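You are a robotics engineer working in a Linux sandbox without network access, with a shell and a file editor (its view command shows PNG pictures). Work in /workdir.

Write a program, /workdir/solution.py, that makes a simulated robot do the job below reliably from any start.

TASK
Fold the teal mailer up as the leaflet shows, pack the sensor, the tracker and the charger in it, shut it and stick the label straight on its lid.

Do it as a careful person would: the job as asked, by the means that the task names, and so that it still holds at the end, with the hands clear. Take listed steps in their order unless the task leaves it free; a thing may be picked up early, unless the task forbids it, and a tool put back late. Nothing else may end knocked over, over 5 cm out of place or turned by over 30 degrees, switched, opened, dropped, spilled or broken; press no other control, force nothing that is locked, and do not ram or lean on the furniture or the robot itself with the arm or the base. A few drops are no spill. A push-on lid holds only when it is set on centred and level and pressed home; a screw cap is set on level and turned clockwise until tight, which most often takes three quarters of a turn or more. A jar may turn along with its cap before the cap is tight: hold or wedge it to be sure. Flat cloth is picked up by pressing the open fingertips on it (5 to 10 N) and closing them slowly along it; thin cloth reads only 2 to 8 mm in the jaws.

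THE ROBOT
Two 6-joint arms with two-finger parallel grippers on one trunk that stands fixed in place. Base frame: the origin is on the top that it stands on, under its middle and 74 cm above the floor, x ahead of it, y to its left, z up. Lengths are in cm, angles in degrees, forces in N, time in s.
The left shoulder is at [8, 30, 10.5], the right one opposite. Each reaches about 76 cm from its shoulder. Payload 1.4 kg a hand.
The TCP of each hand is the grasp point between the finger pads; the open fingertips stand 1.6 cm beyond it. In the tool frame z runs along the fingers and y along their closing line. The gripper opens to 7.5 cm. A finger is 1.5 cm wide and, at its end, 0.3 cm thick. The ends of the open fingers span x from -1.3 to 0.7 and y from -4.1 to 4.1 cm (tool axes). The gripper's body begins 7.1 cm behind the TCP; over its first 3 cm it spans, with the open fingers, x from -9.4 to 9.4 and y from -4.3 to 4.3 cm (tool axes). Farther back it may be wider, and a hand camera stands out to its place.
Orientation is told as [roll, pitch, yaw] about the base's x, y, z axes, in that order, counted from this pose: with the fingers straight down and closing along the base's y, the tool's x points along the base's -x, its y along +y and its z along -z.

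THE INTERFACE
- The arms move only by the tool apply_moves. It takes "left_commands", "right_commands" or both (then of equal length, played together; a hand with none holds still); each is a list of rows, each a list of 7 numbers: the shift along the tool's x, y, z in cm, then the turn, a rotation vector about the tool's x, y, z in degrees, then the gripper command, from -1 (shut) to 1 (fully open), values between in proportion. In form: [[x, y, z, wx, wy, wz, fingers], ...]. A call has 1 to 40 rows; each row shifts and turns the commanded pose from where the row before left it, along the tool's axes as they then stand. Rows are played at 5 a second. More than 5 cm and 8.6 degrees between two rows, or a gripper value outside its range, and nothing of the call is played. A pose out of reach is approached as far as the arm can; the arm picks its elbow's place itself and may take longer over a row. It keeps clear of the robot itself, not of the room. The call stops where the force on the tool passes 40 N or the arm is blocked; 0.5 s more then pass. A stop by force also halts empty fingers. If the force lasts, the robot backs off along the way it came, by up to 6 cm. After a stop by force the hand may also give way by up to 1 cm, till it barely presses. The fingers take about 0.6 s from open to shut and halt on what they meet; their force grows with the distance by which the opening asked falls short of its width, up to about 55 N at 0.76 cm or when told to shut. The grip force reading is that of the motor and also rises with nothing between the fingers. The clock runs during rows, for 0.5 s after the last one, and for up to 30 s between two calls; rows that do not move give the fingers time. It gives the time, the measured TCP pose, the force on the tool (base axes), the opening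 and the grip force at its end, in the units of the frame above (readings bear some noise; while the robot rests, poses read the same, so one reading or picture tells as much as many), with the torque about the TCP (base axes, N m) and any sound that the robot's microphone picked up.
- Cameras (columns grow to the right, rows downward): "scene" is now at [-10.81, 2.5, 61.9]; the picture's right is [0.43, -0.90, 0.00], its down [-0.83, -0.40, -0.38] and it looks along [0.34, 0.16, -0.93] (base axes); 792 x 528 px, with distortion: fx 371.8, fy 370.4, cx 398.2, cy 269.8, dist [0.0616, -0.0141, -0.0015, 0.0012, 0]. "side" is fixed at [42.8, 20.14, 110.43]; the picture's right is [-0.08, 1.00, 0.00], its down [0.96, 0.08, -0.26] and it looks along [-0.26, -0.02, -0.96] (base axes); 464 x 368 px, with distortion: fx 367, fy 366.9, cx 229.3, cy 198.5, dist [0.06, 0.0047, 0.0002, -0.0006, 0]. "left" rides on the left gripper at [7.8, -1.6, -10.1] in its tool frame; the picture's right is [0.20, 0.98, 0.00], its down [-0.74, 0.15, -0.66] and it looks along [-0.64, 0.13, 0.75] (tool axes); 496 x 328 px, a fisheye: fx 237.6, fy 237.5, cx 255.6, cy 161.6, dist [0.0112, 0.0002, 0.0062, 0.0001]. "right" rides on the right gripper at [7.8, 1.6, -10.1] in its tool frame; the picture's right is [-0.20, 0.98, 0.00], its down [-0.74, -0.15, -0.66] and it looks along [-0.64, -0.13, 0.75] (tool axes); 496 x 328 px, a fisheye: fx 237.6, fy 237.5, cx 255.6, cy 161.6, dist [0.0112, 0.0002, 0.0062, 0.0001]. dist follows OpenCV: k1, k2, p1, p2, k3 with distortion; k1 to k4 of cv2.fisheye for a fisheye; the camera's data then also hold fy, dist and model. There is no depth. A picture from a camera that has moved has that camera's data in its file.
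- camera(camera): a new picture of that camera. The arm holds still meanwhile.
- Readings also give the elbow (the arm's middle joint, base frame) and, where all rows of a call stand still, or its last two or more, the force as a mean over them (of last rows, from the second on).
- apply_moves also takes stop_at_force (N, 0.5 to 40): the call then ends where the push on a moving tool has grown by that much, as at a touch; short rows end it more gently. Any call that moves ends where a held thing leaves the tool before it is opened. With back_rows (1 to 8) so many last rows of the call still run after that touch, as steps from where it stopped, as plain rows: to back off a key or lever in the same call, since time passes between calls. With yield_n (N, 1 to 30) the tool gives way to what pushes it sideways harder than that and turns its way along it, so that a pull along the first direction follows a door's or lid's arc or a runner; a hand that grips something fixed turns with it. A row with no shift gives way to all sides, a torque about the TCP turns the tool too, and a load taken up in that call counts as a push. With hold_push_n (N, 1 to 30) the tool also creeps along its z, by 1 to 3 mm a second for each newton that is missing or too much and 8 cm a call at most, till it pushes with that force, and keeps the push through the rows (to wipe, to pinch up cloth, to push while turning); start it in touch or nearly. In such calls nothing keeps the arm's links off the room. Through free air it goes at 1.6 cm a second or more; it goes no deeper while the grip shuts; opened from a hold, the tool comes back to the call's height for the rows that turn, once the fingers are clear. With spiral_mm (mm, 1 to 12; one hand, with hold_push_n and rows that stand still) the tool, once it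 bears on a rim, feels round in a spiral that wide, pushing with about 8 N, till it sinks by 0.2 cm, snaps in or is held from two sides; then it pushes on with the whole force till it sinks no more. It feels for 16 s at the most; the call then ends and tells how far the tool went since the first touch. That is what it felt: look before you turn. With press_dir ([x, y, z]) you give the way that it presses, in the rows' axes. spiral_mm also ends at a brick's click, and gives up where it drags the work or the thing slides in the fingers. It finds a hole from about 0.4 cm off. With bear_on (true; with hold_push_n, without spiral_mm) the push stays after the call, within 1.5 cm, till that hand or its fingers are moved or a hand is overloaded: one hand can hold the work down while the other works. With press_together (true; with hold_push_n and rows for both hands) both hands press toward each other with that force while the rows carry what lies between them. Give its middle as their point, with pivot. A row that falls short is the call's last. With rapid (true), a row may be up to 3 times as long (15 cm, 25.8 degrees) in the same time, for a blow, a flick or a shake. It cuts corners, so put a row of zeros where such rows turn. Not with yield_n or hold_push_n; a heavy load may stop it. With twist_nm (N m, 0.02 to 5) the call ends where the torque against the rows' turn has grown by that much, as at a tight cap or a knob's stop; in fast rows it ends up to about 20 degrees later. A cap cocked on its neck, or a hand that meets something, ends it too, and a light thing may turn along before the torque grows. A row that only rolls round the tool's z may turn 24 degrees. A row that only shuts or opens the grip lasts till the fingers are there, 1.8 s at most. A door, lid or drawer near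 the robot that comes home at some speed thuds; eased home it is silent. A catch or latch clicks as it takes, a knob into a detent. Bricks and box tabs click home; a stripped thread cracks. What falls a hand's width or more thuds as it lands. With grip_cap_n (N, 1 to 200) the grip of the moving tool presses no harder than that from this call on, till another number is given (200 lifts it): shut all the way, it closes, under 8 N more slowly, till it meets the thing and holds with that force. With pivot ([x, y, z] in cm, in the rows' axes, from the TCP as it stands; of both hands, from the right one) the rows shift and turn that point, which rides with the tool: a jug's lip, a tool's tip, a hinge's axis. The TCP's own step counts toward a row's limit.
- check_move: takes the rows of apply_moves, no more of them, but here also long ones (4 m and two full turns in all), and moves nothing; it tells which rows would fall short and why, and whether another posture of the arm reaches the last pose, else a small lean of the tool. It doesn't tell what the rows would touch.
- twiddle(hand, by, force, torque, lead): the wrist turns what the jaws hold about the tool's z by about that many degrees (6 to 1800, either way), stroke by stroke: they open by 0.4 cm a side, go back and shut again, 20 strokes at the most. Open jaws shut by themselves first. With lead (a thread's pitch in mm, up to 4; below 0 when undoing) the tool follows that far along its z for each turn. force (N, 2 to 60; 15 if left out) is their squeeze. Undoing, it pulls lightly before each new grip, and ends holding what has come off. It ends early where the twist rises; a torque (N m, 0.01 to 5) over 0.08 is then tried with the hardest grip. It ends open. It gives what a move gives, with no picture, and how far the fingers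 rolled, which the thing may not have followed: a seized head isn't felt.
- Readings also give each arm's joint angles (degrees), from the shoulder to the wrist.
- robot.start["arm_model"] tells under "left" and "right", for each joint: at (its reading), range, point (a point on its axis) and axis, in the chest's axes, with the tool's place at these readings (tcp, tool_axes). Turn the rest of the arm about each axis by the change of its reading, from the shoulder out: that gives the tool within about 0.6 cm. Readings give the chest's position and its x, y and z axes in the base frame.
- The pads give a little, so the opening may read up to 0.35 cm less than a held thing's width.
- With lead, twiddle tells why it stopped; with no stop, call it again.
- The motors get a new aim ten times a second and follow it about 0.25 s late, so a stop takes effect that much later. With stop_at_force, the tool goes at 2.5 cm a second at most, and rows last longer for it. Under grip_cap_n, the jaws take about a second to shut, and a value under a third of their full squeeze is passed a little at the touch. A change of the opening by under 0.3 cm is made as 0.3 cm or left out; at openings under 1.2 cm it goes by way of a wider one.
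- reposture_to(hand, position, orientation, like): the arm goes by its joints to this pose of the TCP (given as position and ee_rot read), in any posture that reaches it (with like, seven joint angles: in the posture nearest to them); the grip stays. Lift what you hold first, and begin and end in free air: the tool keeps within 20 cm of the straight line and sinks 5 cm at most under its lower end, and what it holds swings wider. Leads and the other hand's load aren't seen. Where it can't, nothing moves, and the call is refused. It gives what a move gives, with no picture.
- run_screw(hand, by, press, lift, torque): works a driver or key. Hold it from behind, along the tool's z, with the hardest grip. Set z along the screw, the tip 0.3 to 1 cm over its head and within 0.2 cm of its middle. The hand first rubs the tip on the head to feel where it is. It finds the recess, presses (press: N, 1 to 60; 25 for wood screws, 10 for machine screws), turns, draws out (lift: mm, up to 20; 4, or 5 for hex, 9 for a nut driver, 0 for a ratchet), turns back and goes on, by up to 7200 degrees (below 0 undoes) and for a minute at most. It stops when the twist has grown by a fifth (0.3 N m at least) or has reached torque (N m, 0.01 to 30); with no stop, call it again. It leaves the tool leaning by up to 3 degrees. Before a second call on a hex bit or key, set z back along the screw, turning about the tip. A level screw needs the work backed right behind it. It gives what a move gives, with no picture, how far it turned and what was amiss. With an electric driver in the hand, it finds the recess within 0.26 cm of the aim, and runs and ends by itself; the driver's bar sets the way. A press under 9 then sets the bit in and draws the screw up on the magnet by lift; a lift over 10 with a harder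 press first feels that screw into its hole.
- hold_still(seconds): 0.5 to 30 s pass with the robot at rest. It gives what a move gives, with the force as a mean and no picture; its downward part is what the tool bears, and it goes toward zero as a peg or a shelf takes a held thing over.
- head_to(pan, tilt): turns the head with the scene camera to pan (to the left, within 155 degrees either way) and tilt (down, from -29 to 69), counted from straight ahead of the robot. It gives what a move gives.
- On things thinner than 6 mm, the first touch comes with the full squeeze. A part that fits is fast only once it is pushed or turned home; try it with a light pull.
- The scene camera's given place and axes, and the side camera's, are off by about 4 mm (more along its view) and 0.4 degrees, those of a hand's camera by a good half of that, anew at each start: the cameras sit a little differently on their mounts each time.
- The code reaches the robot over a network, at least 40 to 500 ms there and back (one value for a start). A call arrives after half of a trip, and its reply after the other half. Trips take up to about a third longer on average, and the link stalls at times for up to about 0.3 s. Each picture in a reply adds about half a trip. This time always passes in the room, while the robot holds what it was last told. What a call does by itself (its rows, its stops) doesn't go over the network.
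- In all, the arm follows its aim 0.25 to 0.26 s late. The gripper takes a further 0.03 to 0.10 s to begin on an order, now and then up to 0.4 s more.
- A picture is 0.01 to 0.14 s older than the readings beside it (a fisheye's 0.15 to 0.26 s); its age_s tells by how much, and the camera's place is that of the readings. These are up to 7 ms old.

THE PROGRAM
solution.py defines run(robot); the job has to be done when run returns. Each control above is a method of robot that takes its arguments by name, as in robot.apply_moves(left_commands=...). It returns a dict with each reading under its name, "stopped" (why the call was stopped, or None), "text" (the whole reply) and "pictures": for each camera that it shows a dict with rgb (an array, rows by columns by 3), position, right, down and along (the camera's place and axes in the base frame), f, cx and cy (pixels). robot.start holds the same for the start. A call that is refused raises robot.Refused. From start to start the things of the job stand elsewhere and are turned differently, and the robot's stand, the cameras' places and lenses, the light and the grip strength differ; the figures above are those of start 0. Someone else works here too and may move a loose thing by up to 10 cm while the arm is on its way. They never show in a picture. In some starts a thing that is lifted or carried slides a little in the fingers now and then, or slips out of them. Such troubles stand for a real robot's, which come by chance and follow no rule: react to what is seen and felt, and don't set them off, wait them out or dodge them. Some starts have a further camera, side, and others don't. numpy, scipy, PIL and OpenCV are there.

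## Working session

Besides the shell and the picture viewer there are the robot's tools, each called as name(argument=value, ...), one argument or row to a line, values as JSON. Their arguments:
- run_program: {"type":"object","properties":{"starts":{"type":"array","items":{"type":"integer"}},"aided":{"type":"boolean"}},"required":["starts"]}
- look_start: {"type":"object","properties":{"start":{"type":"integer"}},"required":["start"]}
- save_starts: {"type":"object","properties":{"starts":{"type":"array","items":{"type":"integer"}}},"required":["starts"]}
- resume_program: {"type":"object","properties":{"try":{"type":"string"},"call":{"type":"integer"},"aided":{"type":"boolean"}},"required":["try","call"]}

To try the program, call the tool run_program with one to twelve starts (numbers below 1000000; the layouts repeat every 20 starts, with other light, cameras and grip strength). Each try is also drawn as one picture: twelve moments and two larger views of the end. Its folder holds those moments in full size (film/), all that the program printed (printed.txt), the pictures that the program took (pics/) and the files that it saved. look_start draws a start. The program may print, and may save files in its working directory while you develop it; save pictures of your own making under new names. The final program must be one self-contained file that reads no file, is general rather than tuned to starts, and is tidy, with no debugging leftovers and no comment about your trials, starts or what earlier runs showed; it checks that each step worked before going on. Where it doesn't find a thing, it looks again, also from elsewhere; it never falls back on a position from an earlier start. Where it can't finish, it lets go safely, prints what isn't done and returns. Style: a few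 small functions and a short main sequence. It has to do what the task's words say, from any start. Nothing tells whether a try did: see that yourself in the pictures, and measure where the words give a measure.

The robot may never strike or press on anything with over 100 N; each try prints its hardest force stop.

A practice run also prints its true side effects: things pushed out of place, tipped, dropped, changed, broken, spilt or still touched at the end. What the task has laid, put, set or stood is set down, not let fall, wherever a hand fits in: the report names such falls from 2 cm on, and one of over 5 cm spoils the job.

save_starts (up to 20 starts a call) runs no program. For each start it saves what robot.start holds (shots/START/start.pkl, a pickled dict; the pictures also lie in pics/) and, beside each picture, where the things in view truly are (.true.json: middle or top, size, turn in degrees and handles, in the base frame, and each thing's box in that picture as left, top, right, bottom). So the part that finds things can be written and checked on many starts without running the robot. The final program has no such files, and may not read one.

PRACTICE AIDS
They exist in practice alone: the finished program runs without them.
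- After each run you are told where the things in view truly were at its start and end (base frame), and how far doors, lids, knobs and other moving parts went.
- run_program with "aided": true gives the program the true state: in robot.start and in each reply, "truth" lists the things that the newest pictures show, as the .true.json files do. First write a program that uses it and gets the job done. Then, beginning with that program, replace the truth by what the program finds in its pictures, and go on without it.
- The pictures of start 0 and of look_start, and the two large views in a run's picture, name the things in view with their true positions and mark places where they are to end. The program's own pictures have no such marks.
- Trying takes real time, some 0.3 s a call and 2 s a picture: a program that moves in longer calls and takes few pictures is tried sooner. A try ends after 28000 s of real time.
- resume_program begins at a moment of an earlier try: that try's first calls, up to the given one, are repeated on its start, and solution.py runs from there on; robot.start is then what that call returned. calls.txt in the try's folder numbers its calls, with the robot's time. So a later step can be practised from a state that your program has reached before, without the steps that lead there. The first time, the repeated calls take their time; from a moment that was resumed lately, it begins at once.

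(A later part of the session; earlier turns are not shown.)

```bash
cd /workdir/dev; cat core.py
```

```text
import re

import cv2
import numpy as np
from scipy.ndimage import map_coordinates
from scipy.optimize import least_squares
from scipy.spatial.transform import Rotation

X, Y, Z = np.eye(3)
DOWN = np.diag([-1.0, 1.0, -1.0])
TIP = np.array([-0.15, 0.0, 1.6])
JOINTS = [0, 1, 3, 4, 5, 6]
STIFFNESS = np.array([80.0, 80.0, 80.0, 10.0, 10.0, 10.0])
FRICTION = np.radians([0.45, 0.85, 0.95, 0.8, 0.85, 0.8])
SAG = np.radians([0, 0.003, 0.008, 0.04, 0.075, 0.02])
OPEN = 7.5
HULL = np.array([(x, y * s, z) for s in (-1, 1) for x, y, z in
                 [(9.4, 2.9, -11.3), (9.4, 2.9, -14.1), (-9.4, 4.3, -7.2), (0.8, 4.3, -7.2), (-7.7, 3.3, -19.0)]])
BALLS = np.array([(8.0, 1.7, -12.8, 1.9), (3.4, 1.0, -11.7, 1.7), (-4.3, 0, -12.0, 3.0), (-4.3, 0, -16.3, 3.1),
                  (-6.5, 0, -20.4, 3.8), (0, 0, -1.0, 1.0), (-2.0, 0, -4.5, 2.3)]
                 + [(x, y, -8.2, 1.7) for x in (-8.5, -4.3, 0.0) for y in (-4.6, 4.6)])
MAST = np.array([(0, 0, 0), (-10.8, 0, 62)])


class Stuck(Exception):
    """A step could not be done."""


def unit(v):
    v = np.asarray(v, float)
    return v / np.linalg.norm(v)


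def spin(w):
    return cv2.Rodrigues(np.asarray(w, float))[0]


def turn(axis, degrees):
    return spin(unit(axis) * np.radians(degrees))


def turn_of(R):
    return cv2.Rodrigues(R)[0].ravel()


def off_segment(points, a, b):
    share = np.clip((points - a) @ (b - a) / ((b - a) @ (b - a)), 0, 1)
    return np.linalg.norm(points - a - share[:, None] * (b - a), axis=1)


def hand(yaw, tilt=0.0, roll=0.0):
    """Tool axes: heading, fingers tilted toward the heading, then leaned to its left."""
    return turn(Z, yaw) @ turn(X, roll) @ turn(Y, -tilt) @ DOWN


def pointing(along, camera):
    """Tool axes with the fingers along one direction and the camera's side toward another."""
    z = unit(along)
    y = unit(np.cross(z, camera))
    return np.c_[np.cross(y, z), y, z]


class Aim:
    """Where the fingertips should be, with the opening and the force they should exert."""

    def __init__(self, p, R, gap=0.0, force=(0, 0, 0)):
        self.p, self.R, self.gap, self.force = np.asarray(p, float), R, gap, np.asarray(force, float)

    def but(self, by=(0, 0, 0), **changes):
        fields = {"p": self.p + by, "R": self.R, "gap": self.gap, "force": self.force}
        return Aim(**{**fields, **changes})

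    def toward(self, other, t):
        R = spin(turn_of(other.R @ self.R.T) * t) @ self.R
        return Aim(self.p + (other.p - self.p) * t, R, self.gap + (other.gap - self.gap) * t,
                   self.force + (other.force - self.force) * t)


class Arm:
    """Kinematics of one arm, with the joint zero errors and the friction of its soft joints."""

    def __init__(self, start, name):
        model, chest = start["arm_model"][name], np.array([0.0, 0.0, 10.5])
        self.name, self.side = name, 1 if name == "left" else -1
        self.home = np.radians(model["at"])[JOINTS]
        self.limits = np.radians(model["range"])[JOINTS]
        self.points = np.array(model["point"])[JOINTS] + chest
        self.axes = np.array([unit(model["axis"][j]) for j in JOINTS])
        self.tool = Rotation.from_matrix(np.array(model["tool_axes"]).T).as_matrix()
        self.tip = np.array(model["tcp"]) + chest + self.tool @ TIP
        self.zero, self.mount, self.base = np.zeros(6), np.zeros(6), np.zeros(3)
        self.trim = np.zeros(6)
        self.way = np.zeros(6)
        self.read(start)
        self.resync()

    def chain(self, q):
        R, t, points, axes = np.eye(3), np.zeros(3), [], []
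        for point, axis, angle in zip(self.points, self.axes, q - self.home):
            points.append(R @ point + t)
            axes.append(R @ axis)
            step = spin(axis * angle)
            t, R = t + R @ (point - step @ point), R @ step
        return R @ self.tip + t, R @ self.tool, np.array(points), np.array(axes)

    def forward(self, q):
        p, R, points, axes = self.chain(q)
        return p, R, np.vstack([np.cross(axes, p - points).T, 15 * axes.T])

    def balls(self, q):
        """Centres and radii of balls that fill the hand."""
        p, R, _, _ = self.chain(q)
        return p + BALLS[:, :3] * (1, -self.side, 1) @ R.T, BALLS[:, 3]

    def clearance(self, q):
        """How far the hand keeps from its own arm and from the mast."""
        (centres, radii), points = self.balls(q), self.chain(q)[2]
        gaps = [off_segment(centres, points[0] - 10 * Z, points[0] + 5.5 * Z) - 5, off_segment(centres, *points[1:3]) - 4.8,
                off_segment(centres, *MAST) - 3.3, np.linalg.norm(centres + 3 * Z, axis=1) - 7.5]
        return (np.array(gaps) - radii).min()

    def inverse(self, p, R, q, margin=0.0):
        low, high = (self.limits + self.zero[:, None] + np.radians([margin, -margin])).T
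        for _ in range(60):
            at, axes, jacobian = self.forward(q)
            error = np.r_[p - at, 15 * turn_of(R @ axes.T)]
            if np.linalg.norm(error) < 0.005:
                break
            weight = np.array([1, 1, 1, 0.3, 0.3, 0.3])
            free = np.ones(6)
            for _ in range(2):
                J = jacobian * weight[:, None] * free
                step = J.T @ np.linalg.solve(J @ J.T + 0.05 * np.eye(6), error * weight)
                free = free * ~(((q <= low) & (step < 0)) | ((q >= high) & (step > 0)))
            if np.abs(step).max() < 1e-4:
                break
            q = np.clip(q + step * min(1, 0.3 / np.abs(step).max()), low, high)
        return q, np.linalg.norm(error)

    def read(self, reply):
        self.q = np.radians(reply[self.name + "_joint angles"])[JOINTS]
        R = Rotation.from_euler("xyz", reply[self.name + "_ee_rot"], degrees=True).as_matrix() @ DOWN
        self.told = (np.array(reply[self.name + "_position"]) + R @ TIP, R)
        self.gap = reply[self.name + "_gripper_width"]
        self.force = np.array(reply[self.name + "_ft_force"])

    def sag(self, q):
        """How far the weight of the hand bends each joint beyond what its motor reads."""
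        _, R, jacobian = self.forward(q)
        return -SAG * (jacobian[2] + np.cross(-11 * R[:, 2], Z) @ jacobian[3:] / 15)

    def bent(self):
        return self.q + self.zero + self.sag(self.q)

    def pose(self):
        p, R, _ = self.forward(self.bent())
        return p + self.base, R

    def solve(self, aim, margin=1.5):
        return self.inverse(aim.p - self.base, aim.R, self.goal, margin)

    def posture(self, aim, margin=3.0):
        """Joint angles for an aim, wherever the arm is now, and by how much they miss it."""
        seed = self.home.copy()
        seed[0] = self.axes[0, 2] * np.arctan2(*(aim.p - 12 * aim.R[:, 2] - self.points[0])[1::-1])
        seed[5] -= self.axes[5] @ self.tool[:, 2] * turn_of(aim.R.T @ self.forward(seed)[1])[2]
        return self.inverse(aim.p - self.base, aim.R, seed, margin)

    def reaches(self, aims, room=0.7):
        """Whether the hand gets to each aim, clear of the table, the mast and its own arm."""
        for aim in aims:
            q, miss = self.posture(aim)
            if miss > 0.1 or (aim.p + HULL @ aim.R.T)[:, 2].min() < 0.7 or self.clearance(q) < room:
                return False
        return True

    def swing(self, aim, obstacles):
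        """Joint angles on the way to an aim, bulging up and out as far as it takes to keep clear."""
        def room(q):
            centres, radii = self.balls(q)
            near = np.linalg.norm(centres[:, None] - obstacles, axis=2).min(1, initial=99) - radii
            return min(self.clearance(q), near.min(), (centres[:, 2] - radii).min(), 2.5)

        end = self.posture(aim)[0]
        high = self.posture(Aim((42, 30 * self.side, 26), hand(0, 35)))[0]
        t = np.linspace(0, 1, int(np.degrees(np.abs(end - self.goal).max()) / 7) + 6)[1:, None]
        straight, wanted = self.goal + t * (end - self.goal), min(room(self.goal), room(end)) - 0.2
        bulge = (high - straight) * (0, 1, 1, 1, 1, 0) * np.sin(np.pi * t) ** 0.6
        share = max(np.arange(0, 1.01, 0.125), key=lambda k: min(wanted, *map(room, straight + k * bulge)) - 0.1 * k)
        return straight + share * bulge

    def resync(self):
        self.sent, self.goal = self.told, self.bent()
        self.aim = Aim(*self.pose(), gap=self.aim.gap if hasattr(self, "aim") else OPEN)

    def command(self, aim):
        """The pose to send so that the hand comes to lie at the aim and exerts its force."""
        goal, self.miss = self.solve(aim)
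        self.worst = max(getattr(self, 'worst', 0), self.miss)
        self.way = np.clip(self.way + (goal - self.goal) / np.radians(0.15), -1, 1)
        self.goal, self.aim = goal, aim
        load = self.forward(goal)[2][:3].T @ aim.force / 100 / STIFFNESS
        q = goal - self.zero - self.sag(goal) + self.way * FRICTION + self.trim + load
        return self.forward(np.clip(q, *(self.limits + np.radians([0.3, -0.3])).T))[:2]

    def rows(self, pose, count):
        (p0, R0), (p1, R1) = self.sent, pose
        shift, w = (p1 - R1 @ TIP - p0 + R0 @ TIP) / count, turn_of(R0.T @ R1) / count
        self.sent = pose
        grip = float(np.clip(2 * self.aim.gap / OPEN - 1, -1, 1))
        return [[*map(float, (R0 @ spin(w * k)).T @ shift), *map(float, np.degrees(w)), grip] for k in range(count)]


def steps(a, b, stride, swing):
    return int(np.ceil(max(1e-6, np.linalg.norm(a[0] - b[0]) / stride, np.degrees(np.linalg.norm(turn_of(a[1].T @ b[1]))) / swing)))


class Rig:
    """Both arms and the cameras."""

    clicks = 0
    obstacles = np.zeros((0, 3))

    def __init__(self, robot):
        self.robot = robot
        self.left, self.right = Arm(robot.start, "left"), Arm(robot.start, "right")
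        self.reply = robot.start

    def take(self, reply):
        """Note a reply's readings, and tell why the call was cut short, if it was."""
        self.reply = reply
        self.clicks += str(reply.get("heard")).count("click")
        cut = reply["stopped"] or next((f"{name}: {reply[name]}" for name in reply if "out of reach" in name), None)
        for arm in (self.left, self.right):
            arm.read(reply)
            if cut:
                arm.resync()
        return cut

    def play(self, ticks, **options):
        """Send the arms through these aims, a row or more for each; tells how many were begun, and what cut it."""
        rows, begun = {arm: [] for arm in ticks[0]}, []
        for count, tick in enumerate(ticks, 1):
            poses = {arm: arm.command(aim) for arm, aim in tick.items()}
            split = max(steps(arm.sent, pose, 4.6, 8.5) for arm, pose in poses.items())
            begun += [count] * split
            for arm, pose in poses.items():
                rows[arm] += arm.rows(pose, split)
        for arm in rows:  # DEV
            if arm.worst > 0.3: print('     ? IK', arm.name, round(arm.worst, 1), np.degrees(arm.goal).round())  # DEV
            arm.worst = 0  # DEV
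        for first in range(0, len(begun), 40):
            chunk = {arm.name + "_commands": part[first:first + 40] for arm, part in rows.items()}
            cut = self.take(self.robot.apply_moves(**chunk, **options))
            if cut:
                row = re.search(r"row (\d+)", cut)
                return begun[min(first + (int(row[1]) - 1 if row else 0), len(begun) - 1)], cut
        return len(ticks), None

    def move(self, paths, speed=15.0, rest=0, **options):
        """Lead each arm through its list of aims, in step with the other, at speed cm/s."""
        paths = {arm: [arm.aim] + (path if isinstance(path, list) else [path]) for arm, path in paths.items()}
        pressing = {arm: arm.aim for arm in (self.left, self.right) if arm.aim.force.any()}
        ticks = []
        for k in range(1, max(map(len, paths.values()))):
            legs = {arm: (path[min(k - 1, len(path) - 1)], path[min(k, len(path) - 1)]) for arm, path in paths.items()}
            count = max(steps((a.p, a.R), (b.p, b.R), speed / 5, 7.0) for a, b in legs.values())
            ticks += [{arm: a.toward(b, i / count) for arm, (a, b) in legs.items()} for i in range(1, count + 1)]
        ticks += ticks[-1:] * rest
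        for _ in range(8):
            begun, cut = self.play(ticks, **options)
            if cut and "left the tool" not in cut and "out of reach" not in cut:
                break
            if not cut or ("out of reach" in cut and begun == len(ticks) and not pressing):
                return
            ticks = [{**pressing, **tick} for tick in ticks[min(begun, len(ticks) - 1):]]
        raise Stuck(f"the arm was held up ({cut})")

    def travel(self, aims, then=None, **options):
        """Swing the arms by their joints to these aims, and go on through the lists in then."""
        swings = {arm: arm.swing(aim, self.obstacles) for arm, aim in aims.items()}
        count, paths = max(map(len, swings.values())), {}
        for arm, qs in swings.items():
            poses = [arm.forward(qs[min(k, len(qs) - 1)]) for k in range(count)]
            paths[arm] = [Aim(p + arm.base, R, aims[arm].gap) for p, R, _ in poses] + (then or {}).get(arm, [])
        self.move(paths, **{"speed": 20, **options})

    def guide(self, arm, aims, speed=8.0, drift=(0, 0, 0)):
        """Go through the aims one by one, making up for the lag, but not where the hand presses hard."""
        for aim in aims:
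            self.move({arm: aim.but(by=drift)}, speed)
            lag = aim.p - arm.pose()[0]
            if np.linalg.norm(aim.force) > 7:
                lag -= unit(aim.force) * (unit(aim.force) @ lag)
            drift = np.clip(drift + 0.7 * lag, -2.5, 2.5)
        return drift

    def settle(self, arms, tolerance=0.2, tries=3):
        """In free air, trim the commands until the joints stand at their goals."""
        for _ in range(tries):
            off = [arm for arm in arms if np.linalg.norm(arm.forward(arm.bent())[0] - arm.forward(arm.goal)[0]) > tolerance]
            if not off:
                return
            for arm in off:
                error = arm.goal - arm.bent()
                short = (error * arm.way > 0) | (np.abs(error) < np.radians(0.15))
                arm.trim = np.clip(arm.trim + np.where(short, error, 0.5 * error), -0.02, 0.02)
                arm.way = np.where(short, arm.way, np.sign(error))
            self.move({arm: arm.aim for arm in off}, rest=1)

    def picture(self, name):
        self.shot = self.robot.camera(camera=name)
        return self.shot["pictures"][name]
```

```bash
cd /workdir/dev; cat fold.py see.py
```

```text
from core import *


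class Frame:
    """The mailer's floor: u to its front, v to the side that is worked on (the left if side is 1), z up."""

    def __init__(self, x, y, yaw, side=1):
        self.x, self.y, self.yaw, self.side = x, y, yaw, side
        self.axes = turn(Z, yaw) * [1, side, 1]

    def on(self, side):
        return Frame(self.x, self.y, self.yaw, side)

    def at(self, p):
        return self.axes @ p + [self.x, self.y, 0]

    def aim(self, p, R, gap=0.0, force=(0, 0, 0), finger=None):
        """An aim told in this frame; with finger, p is the tip of the finger that lies that way."""
        if finger is not None:
            p = p - np.sign(R[:, 1] @ finger) * R[:, 1] * gap / 2
        return Aim(self.at(p), self.axes @ R * [1, self.side, 1], gap, self.axes @ force)


def way(heading, dip):
    """A direction by its heading and its angle below the level."""
    heading, dip = np.radians([heading, dip])
    return np.array([np.cos(heading) * np.cos(dip), np.sin(heading) * np.cos(dip), -np.sin(dip)])


HALF_PANELS = {
    "outer": ("floor", [(5.65, 9.82), (5.65, 16.12), (-5.65, 16.12), (-5.65, 9.82)]),
    "top": ("outer", [(5.5, 16.12), (5.35, 16.8), (-5.35, 16.8), (-5.5, 16.12)]),
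    "inner": ("top", [(5.35, 16.8), (5.05, 23.0), (-5.05, 23.0), (-5.35, 16.8)]),
    "front ear": ("front", [(11.75, 9.48), (11.7, 12.2), (10.25, 14.6), (5.9, 14.6), (5.9, 9.48)]),
    "back ear": ("back", [(-5.9, 9.48), (-5.9, 14.6), (-10.25, 14.6), (-11.7, 12.2), (-11.75, 9.48)]),
    "wing": ("lid", [(-11.95, 8.65), (-12.3, 9.6), (-13, 11), (-14.6, 12.6), (-16.9, 14.1), (-20.4, 14.1), (-22.25, 8.65)])}
PANELS = {
    "floor": (None, [(5.65, 9.82), (-5.65, 9.82), (-5.65, -9.82), (5.65, -9.82)]),
    "front": ("floor", [(5.65, -9.48), (11.93, -9.48), (11.93, -1.3), (11.0, 0), (11.93, 1.3), (11.93, 9.48), (5.65, 9.48)]),
    "back": ("floor", [(-5.65, 9.48), (-11.95, 9.48), (-11.95, -9.48), (-5.65, -9.48)]),
    "lid": ("back", [(-11.95, 8.65), (-23, 8.65), (-23, -8.65), (-11.95, -8.65)]),
    "tuck": ("lid", [(-23, 8.3), (-26.6, 8.3), (-27.6, 8), (-28.35, 7.3), (-28.65, 6.3),
                     (-28.65, -6.3), (-28.35, -7.3), (-27.6, -8), (-26.6, -8.3), (-23, -8.3)]),
    **{(name, side): ((parent, side) if parent in HALF_PANELS else parent, [(u, v * side) for u, v in outline[::side]])
       for side in (1, -1) for name, (parent, outline) in HALF_PANELS.items()}}


def panels(box, folds):
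    """Corners and normal of each panel, with every crease folded up by its angle in folds."""
    placed, shapes = {None: (box.on(1).axes, box.at((0, 0, 0)))}, {}
    for name, (parent, outline) in PANELS.items():
        (R, t), corners = placed[parent], np.c_[outline, np.full(len(outline), 0.15)]
        fold = turn(corners[0] - corners[-1], folds.get(name, 0))
        R, t = placed[name] = R @ fold, t + R @ (corners[0] - fold @ corners[0])
        shapes[name] = corners @ R.T + t, R[:, 2]
    return shapes


def rim(box, folds):
    """Points along the edges of all panels."""
    return np.vstack([np.linspace(a, b, int(np.linalg.norm(a - b) / 1.5) + 2)
                      for corners, _ in panels(box, folds).values() for a, b in zip(corners, corners[1:])])
from core import *

HALF_OUTLINE = [(11.93, 0), (11.93, 9.48), (11.75, 9.6), (11.7, 12.2), (10.25, 14.6), (5.65, 14.6), (5.65, 16.12),
                (5.35, 16.3), (5.05, 23.0), (-5.05, 23.0), (-5.35, 16.3), (-5.65, 16.12), (-5.65, 14.6),
                (-10.25, 14.6), (-11.7, 12.2), (-11.75, 9.6), (-11.95, 8.9), (-12.3, 9.6), (-13.0, 11.0),
                (-14.6, 12.6), (-16.9, 14.1), (-20.4, 14.1), (-22.2, 8.8), (-23.0, 8.65), (-23.0, 8.3),
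                (-26.6, 8.3), (-27.6, 8.0), (-28.35, 7.3), (-28.65, 6.3), (-28.65, 0)]


class View:
    """A picture with its lens and its place; axes holds right, down and along as columns."""

    def __init__(self, picture):
        self.rgb = picture["rgb"]
        self.place = np.array(picture["position"], float)
        self.axes = np.array([picture["right"], picture["down"], picture["along"]], float).T
        self.K = np.array([[picture["f"], 0, picture["cx"]], [0, picture["fy"], picture["cy"]], [0, 0, 1]])
        self.dist, self.fisheye = np.array(picture["dist"], float), picture["model"] == "fisheye"

    def project(self, points):
        x, y, z = np.moveaxis((np.asarray(points, float) - self.place) @ self.axes, -1, 0)
        k = self.dist
        if self.fisheye:
            r = np.hypot(x, y) + 1e-9
            t = np.minimum(np.arctan2(r, z), 1.7)
            scale = t * (1 + k[0] * t ** 2 + k[1] * t ** 4 + k[2] * t ** 6 + k[3] * t ** 8) / r
            u, v = x * scale, y * scale
        else:
            x, y = x / np.maximum(z, 1e-3), y / np.maximum(z, 1e-3)
            r = np.minimum(x * x + y * y, 2.5)
            scale = 1 + k[0] * r + k[1] * r ** 2 + k[4] * r ** 3
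            u = x * scale + 2 * k[2] * x * y + k[3] * (r + 2 * x * x)
            v = y * scale + k[2] * (r + 2 * y * y) + 2 * k[3] * x * y
        return np.stack([self.K[0, 0] * u + self.K[0, 2], self.K[1, 1] * v + self.K[1, 2]], -1)

    def rays(self, pixels):
        """Directions in the camera's own axes."""
        undo = cv2.fisheye.undistortPoints if self.fisheye else cv2.undistortPoints
        flat = undo(np.asarray(pixels, float).reshape(-1, 1, 2), self.K, self.dist).reshape(-1, 2)
        rays = np.c_[flat, np.ones(len(flat))]
        return rays / np.linalg.norm(rays, axis=1, keepdims=True)

    def plan(self, xs, ys, z):
        """The picture as seen from above on the level z, with x down the rows."""
        grid = np.stack([*np.meshgrid(xs, ys, indexing="ij"), np.full((len(xs), len(ys)), z)], -1)
        at = self.project(grid).astype(np.float32)
        return cv2.remap(self.rgb, at[..., 0], at[..., 1], cv2.INTER_CUBIC)


def tealness(rgb):
    r, g, b = np.moveaxis(cv2.GaussianBlur(rgb.astype(np.float32), (0, 0), 0.7), -1, 0)
    return np.minimum(g, b + 0.15 * g) - r


def card_border(view):
    """Pixels where the teal card ends against something that is not the dark robot."""
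    teal, level = tealness(view.rgb), view.rgb.max(2).astype(np.float32)
    sure = cv2.morphologyEx(((teal > 0.25 * level) & (teal > 14)).astype(np.uint8), cv2.MORPH_OPEN, np.ones((3, 3)))
    count, labels, stats, _ = cv2.connectedComponentsWithStats(sure)
    big = np.isin(labels, 1 + np.nonzero(stats[1:, 4] > 0.2 * stats[1:, 4].max(initial=1))[0]).astype(np.uint8)
    contours = cv2.findContours(big, cv2.RETR_EXTERNAL, cv2.CHAIN_APPROX_NONE)[0]
    pixels = np.vstack([np.zeros((0, 2))] + [c[::3, 0] for c in contours])
    slope = np.gradient(cv2.GaussianBlur(big.astype(np.float32), (0, 0), 2))
    out = -np.stack([map_coordinates(s, pixels.T[::-1], order=1) for s in slope[::-1]], -1)
    out /= np.linalg.norm(out, axis=1, keepdims=True) + 1e-9
    offsets = np.arange(-4, 6.01, 0.5)
    line = (pixels[:, None] + offsets[:, None] * out[:, None]).T[::-1]
    profile, light = (map_coordinates(image, line, order=1, cval=np.nan).T for image in (teal, level))
    inner, outer = profile[:, :2].mean(1), profile[:, -3:].mean(1)
    share = np.clip((profile - outer[:, None]) / (inner - outer + 1e-9)[:, None], 0, 1)
    good = (outer < 0.3 * inner) & (light[:, -3:].mean(1) > 0.55 * light[:, :2].mean(1))
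    return (pixels + out * (offsets[0] - 0.25 + 0.5 * share.sum(1))[:, None])[good]


def outline_field():
    """Signed distance to the flat blank's outline, 20 cells a centimetre, from u = -40 and v = 0."""
    inside = np.zeros((1300, 700), np.uint8)
    corners = (np.array(HALF_OUTLINE)[:, ::-1] + [0, 40]) * 20
    cv2.fillPoly(inside, [np.round(corners * 16).astype(np.int32)], 1, shift=4)
    out, within = (cv2.distanceTransform(mask, cv2.DIST_L2, 0) for mask in (1 - inside, inside))
    return cv2.GaussianBlur((out - within + inside - 0.5).astype(float) / 20, (0, 0), 1)


OUTLINE = outline_field()


def off_outline(place, axes, rays, pose):
    """By what angle each ray misses the outline of the flat blank that lies at pose (x, y, yaw)."""
    rays = rays @ axes.T
    reach = (0.25 - place[2]) / np.minimum(rays[:, 2], -0.05)
    u, v, _ = ((place + rays * reach[:, None] - [pose[0], pose[1], 0]) @ turn(Z, pose[2])).T
    miss = map_coordinates(OUTLINE, [(u + 40) * 20, np.abs(v) * 20], order=1, mode="nearest")
    return miss / reach * np.sqrt(np.maximum(-rays[:, 2], 0.05))


def find_flat(view):
    """Pose of the flat blank by search over the table."""
    rays = view.rays(card_border(view))
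    down = rays @ view.axes.T
    spots = view.place + down * (-view.place[2] / down[:, 2:])
    rays = rays[spots[:, 0] > -12]
    if len(rays) < 60:
        return None
    middle = np.median(spots[spots[:, 0] > -12], 0)
    fits = [least_squares(lambda pose: off_outline(view.place, view.axes, rays, pose) * 60,
                          [*(middle + turn(Z, yaw) @ [4, 0, 0])[:2], yaw], loss="cauchy", f_scale=0.7, x_scale=[1, 1, 3])
            for yaw in range(-75, 76, 15)]
    best = min(fits, key=lambda fit: fit.cost)
    return best.x if np.mean(np.abs(best.fun) < 0.5) > 0.5 else None


def robust_fit(misses, first, spread, widths, trust=0.2):
    """Gauss-Newton steps that heed only misses of about each width, and keep near the first guess."""
    x = np.array(first, float)
    for width in widths:
        miss = misses(x)
        slopes = np.stack([(misses(x + step) - miss) * 500 for step in np.diag(spread) / 500], 1)
        weights = trust / min(width, 2 * widths[-1]) ** 2 / (1 + (miss / width) ** 2) ** 2
        normal = slopes.T @ (slopes * weights[:, None]) + np.eye(len(x))
        x -= spread * np.linalg.solve(normal, slopes.T @ (weights * miss) + (x - first) / spread)
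    return x


def shifted(place, axes, error):
    return place + axes @ error[:3], axes @ spin(np.radians(error[3:]))


def adjust(arm, errors):
    """Take on an arm's errors: joint zeros, camera mount and what is left of its base's shift."""
    arm.zero, arm.mount = np.radians(errors[:6]), errors[6:12]
    (p0, R0, _), (p, R, _) = arm.forward(arm.home), arm.forward(arm.home + arm.zero)
    arm.base = errors[12:] + (p0 - R0 @ TIP) - (p - R @ TIP)


def hand_camera(arm, view, q):
    """Where a hand's camera truly was when the joints read q."""
    (p0, R0, _), (p, R, _) = arm.forward(q), arm.forward(q + arm.zero + arm.sag(q))
    return shifted(p + arm.base + R @ R0.T @ (view.place - p0), R @ R0.T @ view.axes, arm.mount)


def calibrate(arms, scene, shots, pose):
    """Fit the errors of both arms and of the scene camera to pictures of the flat blank."""
    rays = [view.rays(card_border(view)) for view in [scene] + [view for _, view, _ in shots]]
    spread = np.r_[[9.0] * 3, [0.35] * 6, ([0.3] * 3 + [3.0] * 3 + [0.2] * 6 + [0.2] * 3) * 2]

    def misses(x):
        for arm, errors in zip(arms, x[9:].reshape(2, -1)):
            adjust(arm, errors)
        cameras = [shifted(scene.place, scene.axes, x[3:9])] + [hand_camera(*shot) for shot in shots]
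        return np.concatenate([off_outline(*camera, r, x[:3]) for camera, r in zip(cameras, rays)])

    x = robust_fit(misses, np.r_[pose, np.zeros(36)], spread, np.geomspace(0.07, 0.003, 24))
    return x, misses(x)


def find_edge(view):
    """How far ahead the grey table ends above the brown floor."""
    xs = np.arange(28, 41, 0.05)
    plan = view.plan(xs, np.arange(-30, 22, 0.4), 0)
    r, _, b = np.moveaxis(cv2.GaussianBlur(plan.astype(np.float32), (1, 0), 0, sigmaY=3), -1, 0)
    fall = -np.gradient(b, axis=0) * (tealness(plan).max(0) < 14) * (r[-30:].mean(0) > 1.3 * b[-30:].mean(0))
    return float(np.median(xs[fall.argmax(0)][fall.max(0) > 0.6 * fall.max()]))
```

```bash
cd /workdir/dev; cat steps.py
```

```text
from see import *
from fold import *

SURVEY = [(((25, 19, 11), (-85, 25, 0)), ((25, 2, 11), (90, 25, 0))),
          (((35, 17, 7), (-100, 30, -10)), ((34, 0, 8), (105, 35, 20))),
          (((36, 14, 10), (-120, 20, 15)), ((37, -2, 12), (125, 25, 0))),
          (((22, 22, 10), (-75, 5, 0)), ((15, 3, 12), (90, 20, -10)))]
PLOUGH = [(-28, 6, -1.5, 33, 20), (-27, 6, 0, 32, 20), (-25.5, 5.5, 4, 20, 25), (-23, 5, 9, 10, 30), (-21, 5, 11, 8, 30),
          (-18, 4, 12.5, 8, 30), (-16, 4, 12, 8, 30), (-14.5, 4, 9.5, 8, 30), (-12.5, 4, 5.5, 12, 25), (-10.5, 3, 3, 18, 20)]
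ROLL = [(4.3, 20.5, 1, 38), (3.5, 19, 4.5, 42), (2, 16.5, 7.5, 52), (1, 13, 9.3, 65), (-0.3, 10, 9.3, 80), (-0.7, 7.5, 8.5, 90, 2),
        (-0.7, 5.8, 7.8, 90, 5), (-0.7, 5, 6.5, 90, 7.5), (-0.7, 5, 4.8, 90, 7.5), (-0.7, 6, 3.8, 90, 5.5), (-0.7, 7.7, 3.8, 90, 3)]


class Base(Rig):
    walled = False

    def aside(self, *arms):
        self.travel({arm: Aim((33, 34 * np.sign(arm.points[0, 1]), 13), hand(0, 10), arm.aim.gap) for arm in arms})

    def lift(self, *arms, by=8.0, gap=None):
        """Take the force off and go straight up."""
        loose = {arm: arm.aim.but(force=(0, 0, 0), gap=arm.aim.gap if gap is None else gap) for arm in arms}
        self.move({arm: [aim, aim, aim.but(by=by * Z)] for arm, aim in loose.items()})


def first_reached(arm, choices):
    for path in choices:
        if arm.reaches(path):
            return path
    raise Stuck(f"the {arm.name} hand cannot reach its place")


def survey(job):
    job.robot.head_to(pan=0, tilt=69)
    scene, arms, shots = View(job.picture("scene")), (job.left, job.right), []
    for pair in SURVEY:
        job.move({arm: Aim(p, hand(*angles), OPEN) for arm, (p, angles) in zip(arms, pair)}, rest=2)
        shots += [(arm, View(job.picture(arm.name)), arm.q) for arm in arms]
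    fit, _ = calibrate(arms, scene, shots, find_flat(scene))
    job.scene_error = fit[3:9]
    scene.place, scene.axes = shifted(scene.place, scene.axes, job.scene_error)
    job.edge = find_edge(scene)
    print(job.edge, fit[:9], fit[9:15], fit[24:30])
    for arm in arms:
        arm.resync()
    job.aside(*arms)


def drag(job):
    arm = job.right
    for _ in range(3):
        box = job.look()
        shift = np.array([job.edge - 7 + 0.06 * abs(box.yaw) - box.x, 14 + 0.15 * max(box.yaw, 0) - box.y, 0])
        if abs(shift[0]) < 1 and abs(shift[1]) < 4:
            return
        shift *= min(1.65, 16 / np.linalg.norm(shift))
        press = Aim(box.at((0, 0, 0.3)) - 0.2 * shift, hand(70, 45), 3)
        job.travel({arm: press.but(by=6 * Z)}, then={arm: [press.but(by=1.5 * Z)]})
        push = -5 * Z + 2.5 * unit(shift)
        job.move({arm: [press, press.but(force=-5 * Z), press.but(force=push), press.but(by=shift, force=push)]}, speed=6, rest=1)
        show(job, arm)
        job.lift(arm)
        job.aside(arm)


def raise_front(job):
    side = 1 if job.look().yaw > 1 else -1
    box, (pusher, holder) = job.box.on(side), (job.left, job.right)[::side]

    def arc(angle, radius, push=0, inward=0, R=hand(-90, 45, -25), off=0.55):
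        out, up = way(0, -angle), way(0, -angle - 90)
        return box.aim((5.65, 3, 0.3) + radius * out - off * up, R, force=push * up - inward * out)

    hold, = first_reached(holder, ([box.aim((-6, -1, 0.3), hand(90 + by, 35), OPEN)] for by in (0, 15, 30)))
    job.travel({holder: hold.but(by=7 * Z), pusher: arc(0, 8.8, off=-7)}, then={holder: [hold.but(by=2 * Z)], pusher: [arc(0, 8.8, off=-2)]})
    job.move({holder: [hold, hold.but(force=-20 * Z)], pusher: arc(-10, 8.3)}, speed=8)
    firm = hand(-90, 32, -32)
    job.move({pusher: [arc(-12, 5.4), arc(0, 5.3, 1, 1), arc(15, 5.3, 3, 1), arc(30, 5.3, 3), arc(45, 5.3, 4)]
              + [arc(a, 5.2, 2 + a / 30) for a in (60, 75, 90, 105)] + [arc(120, 5.2, 6, off=0.4)]}, speed=7)
    job.move({pusher: [arc(a, 5.3, f, -f / 6, firm, 0.3) for a, f in ((130, 8), (138, 13), (145, 16.5))]}, speed=4, rest=1)
    local(job, box, pusher); truth(job)
    job.take(job.robot.hold_still(seconds=job.hold))
    job.move({pusher: [arc(a, 5.3, f, R=firm) for a, f in ((135, 5), (120, 2), (105, 1), (90, 0), (70, 0))]}, speed=8)
    job.lift(pusher, holder)
    job.aside(pusher, holder)
    truth(job)


def shift_box(job, stations):
    """Carry the mailer by a wall through these stations, with a new grip where one runs out."""
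    def pinch(box, spot, R, lift):
        return box.aim((*spot, 3.0 + lift), R)

    def progress(arm, v, R):
        aims = [pinch(box, v, R, 5)] + [pinch(station, v, R, lift) for station in stations]
        return next((k for k, aim in enumerate(aims) if not arm.reaches([aim])), len(aims)) - 1

    while stations:
        box, lift = job.look(), 3.0 if len(stations) > 3 else 1.0
        grips = [(arm, (5.65, v), hand(heading, tilt)) for v in (0, 3, -3) for tilt in (10, 0, 20, -10, -20, 30)
                 for heading in (90, -90) for arm in (job.right, job.left)]
        if job.walled:
            grips = [grip for grip in grips if grip[0] is (job.left if stations[-1].yaw > 0 else job.right)]
        count, (arm, v, R) = max(((progress(*grip), grip) for grip in grips), key=lambda choice: choice[0])
        if count < 1:
            raise Stuck("no hand can carry the mailer on")
        print('grip', arm.name, v, R[:, 2], count, len(stations))
        grip = pinch(box, v, R, 0).but(gap=4)
        job.travel({arm: grip.but(by=6 * Z)})
        job.move({arm: [grip, grip.but(gap=0)]}, speed=10, rest=3)
        carried = [pinch(station, v, R, lift) for station in [box] + stations[:count]]
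        job.move({arm: carried + [carried[-1].but(by=-lift * Z)]}, speed=10, rest=1)
        show(job, arm)
        job.lift(arm, by=6, gap=4)
        job.aside(arm)
        stations = stations[count:]


def place_box(job, setback, y, yaw):
    """Bring the mailer to this pose, its middle setback from the table's edge, swinging wide of the mast."""
    for _ in range(3):
        box, goal = job.look(), Frame(job.edge - setback, y, yaw)
        yaw = box.yaw + (yaw - box.yaw + 200) % 360 - 200
        if abs(box.x - goal.x) < 1 and abs(box.y - y) < 2 and abs(box.yaw - yaw) < 5:
            return
        stations = []
        for t in np.linspace(0, 1, int(abs(box.yaw - yaw) / 18) + 2):
            x, y_now, yaw_now = (1 - t) * np.array([box.x, box.y, box.yaw]) + t * np.array([goal.x, y, yaw])
            stations.append(Frame(x + 4 * np.sin(np.pi * t) * (job.lid_flat), y_now, yaw_now))
        shift_box(job, stations[1:])


def turn_round(job):
    job.lid_flat = True
    place_box(job, 4.5, -2, -100)


def raise_back(job):
    box, pusher, holder = job.look(), job.left, job.right

    def plough(u, v, z, dip, heading, force=(0, 0, 0)):
        return box.aim((u, v, z), pointing(way(heading, dip), -Y), force=force)

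    def arc(angle, push, dip, off=0.5):
        out, up = way(180, -angle), way(180, -angle - 90)
        return plough(*((-5.65, 1, 0.15) + 4.8 * out - off * up), dip, 5, push * up)

    hold = box.aim((2.4, -1, 0.3), pointing(way(180, 79), -Y))
    job.travel({holder: hold.but(by=10 * Z), pusher: plough(-33, 6, 5, 33, 20)},
               then={holder: [hold.but(by=2 * Z)], pusher: [plough(-32, 6, -1, 33, 20)]})
    job.move({holder: [hold, hold.but(force=-22 * Z)]}, speed=8); show(job, pusher, holder)
    job.move({pusher: [plough(*knot) for knot in PLOUGH]}, speed=8); local(job, box, pusher); truth(job)
    drift = job.guide(pusher, [arc(*knot) for knot in [(35, 1, 20), (45, 2, 22), (60, 3, 25), (80, 4, 28), (100, 5, 31), (120, 6, 34), (135, 10, 35, 0.3), (146, 15, 35, 0.3)]])
    for push in (18, 20, 22, 23, 24, 24):
        drift = job.guide(pusher, [arc(155, push, 35, 0.3)], drift=drift); local(job, box, pusher); truth(job)
        u, _, z = box.axes.T @ (pusher.pose()[0] - box.at((-5.65, 0, 0.6)))
        print('angle', np.degrees(np.arctan2(z, -u)))
        if np.degrees(np.arctan2(z, -u)) > 160:
            break
    job.take(job.robot.hold_still(seconds=job.hold)); local(job, box, pusher, holder); truth(job)
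    job.move({pusher: [arc(130, 4, 35), arc(105, 1, 35), arc(85, 0, 35), plough(-16, 3, 5, 35, 5), plough(-26, 3, 5, 35, 15)]}, speed=8)
    job.lift(holder)
    job.aside(pusher, holder)
    job.lid_flat = False
    truth(job)


def floor_hold(box):
    return box.aim((-0.5, -4.5, 0.3), pointing(way(90, 68), -Y), 4)


def flap_hold(box):
    return box.aim((-1, -16, 0.3), hand(90, 35), 5)


def ear_grip(box, end, angle, gap=0.0, lead=0.0):
    """A pinch from above on the front (end 1) or back (end -1) ear; the hand is turned further by lead."""
    heading = 90 + end * (angle + lead)
    R = hand(heading - 180, 22) if end > 0 else hand(heading, 6)
    return box.aim((end * 5.65, 9.48, 4.2) + 3.4 * way(90 + end * angle, 0), R, gap)


def fold_ear(job, box, worker, end):
    """Turn an ear far past square and hold it there, so that it springs back to square."""
    start, lead, gap = (-25, 0, 5.5) if end > 0 else (0, 22, OPEN)
    around = ear_grip(box, end, start, gap, lead)
    job.travel({worker: around.but(by=5 * Z)}, then={worker: [around]}, rest=1)
    job.move({worker: [ear_grip(box, end, start + lead, 2.5), ear_grip(box, end, start + lead)]}, speed=5, rest=3); local(job, box, worker); truth(job)
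    job.move({worker: [ear_grip(box, end, a) for a in np.linspace(start + lead, 157, 10)]}, speed=8); local(job, box, worker); truth(job)
    job.take(job.robot.hold_still(seconds=11))
    job.move({worker: [ear_grip(box, end, a) for a in (140, 125, 110, 95)]}, speed=8, rest=1); local(job, box, worker); truth(job)
    job.lift(worker, by=5, gap=3.5); truth(job)


def ears(side):
    def step(job):
        place_box(job, 2, 0, 0)
        box, (worker, holder) = job.box.on(side), (job.left, job.right)[::side]
        hold = flap_hold(box)
        job.travel({holder: hold.but(by=6 * Z)})
        job.move({holder: [hold, hold.but(force=-14 * Z)]}, speed=8)
        fold_ear(job, box, worker, -1)
        fold_ear(job, box, worker, 1)
        job.lift(holder)
        job.aside(worker, holder)
    return step


def roll_side(job, side):
    """Lift a side flap from below, lay it over the ears and squeeze its tabs into the floor."""
    box, (worker, holder) = job.look().on(side), (job.left, job.right)[::side]

    def at(u, v, z, dip, gap=0.0):
        return box.aim((u, v, z), pointing(way(-90, dip), -X), gap, finger=-Y)

    hold = floor_hold(box)
    job.travel({holder: hold.but(by=10 * Z), worker: at(4.8, 27, 6, 50)}, then={holder: [hold.but(by=2 * Z)], worker: [at(4.8, 26, 1, 42)]})
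    job.move({holder: [hold, hold.but(force=-14 * Z)]}, speed=8)
    job.settle([worker])
    job.move({worker: [at(4.8, 25.5, -2.2, 38), at(4.8, 21, -2.2, 38)]}, speed=8)
    drift = job.guide(worker, [at(*knot) for knot in ROLL[:5]], 6)
    for knot in ROLL[5:9] + [(-1, 5.6, 3.3, 90, 6), (-1, 7, 2.2, 90, 3.6)]:
        drift = job.guide(worker, [at(*knot)], 6, drift)
    job.move({holder: hold.but(force=-6 * Z)})
    grip = at(-1, 8.6, 4.6, 90, 1.8).but(by=drift * (1, 0, 1))
    job.clicks, seated = 0, False
    for gap in (0.88, 0.8, 0.94, 0.72, 0.85, 0.8):
        job.move({worker: grip}, speed=4, rest=1); local(job, box, worker)
        job.move({worker: [grip.but(gap=gap), grip.but(by=-0.5 * Z, gap=gap), grip.but(by=-1.5 * Z, gap=gap, force=-22 * Z)]}, speed=2, rest=2)
        local(job, box, worker); truth(job); print(gap, job.reply[worker.name + '_gripper_force'])
        job.move({worker: grip.but(p=worker.pose()[0], gap=gap)})
        job.move({worker: worker.aim.but(gap=1.8)}, rest=1)
        if seated:
            break
        seated = job.clicks >= 2
    job.lift(worker, gap=3)
    job.lift(holder)
    job.aside(worker, holder)
    truth(job, cameras=('side', 'scene'))


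def wing(side):
    def step(job):
        job.walled = True
        place_box(job, 6, 0, -45 * side)
        fold_wing(job, side)
    return step


def across(job):
    place_box(job, 8, -6, -55)


def to_edge(job):
    place_box(job, 2, 0, 0)


def side(side):
    return lambda job: roll_side(job, side)
```

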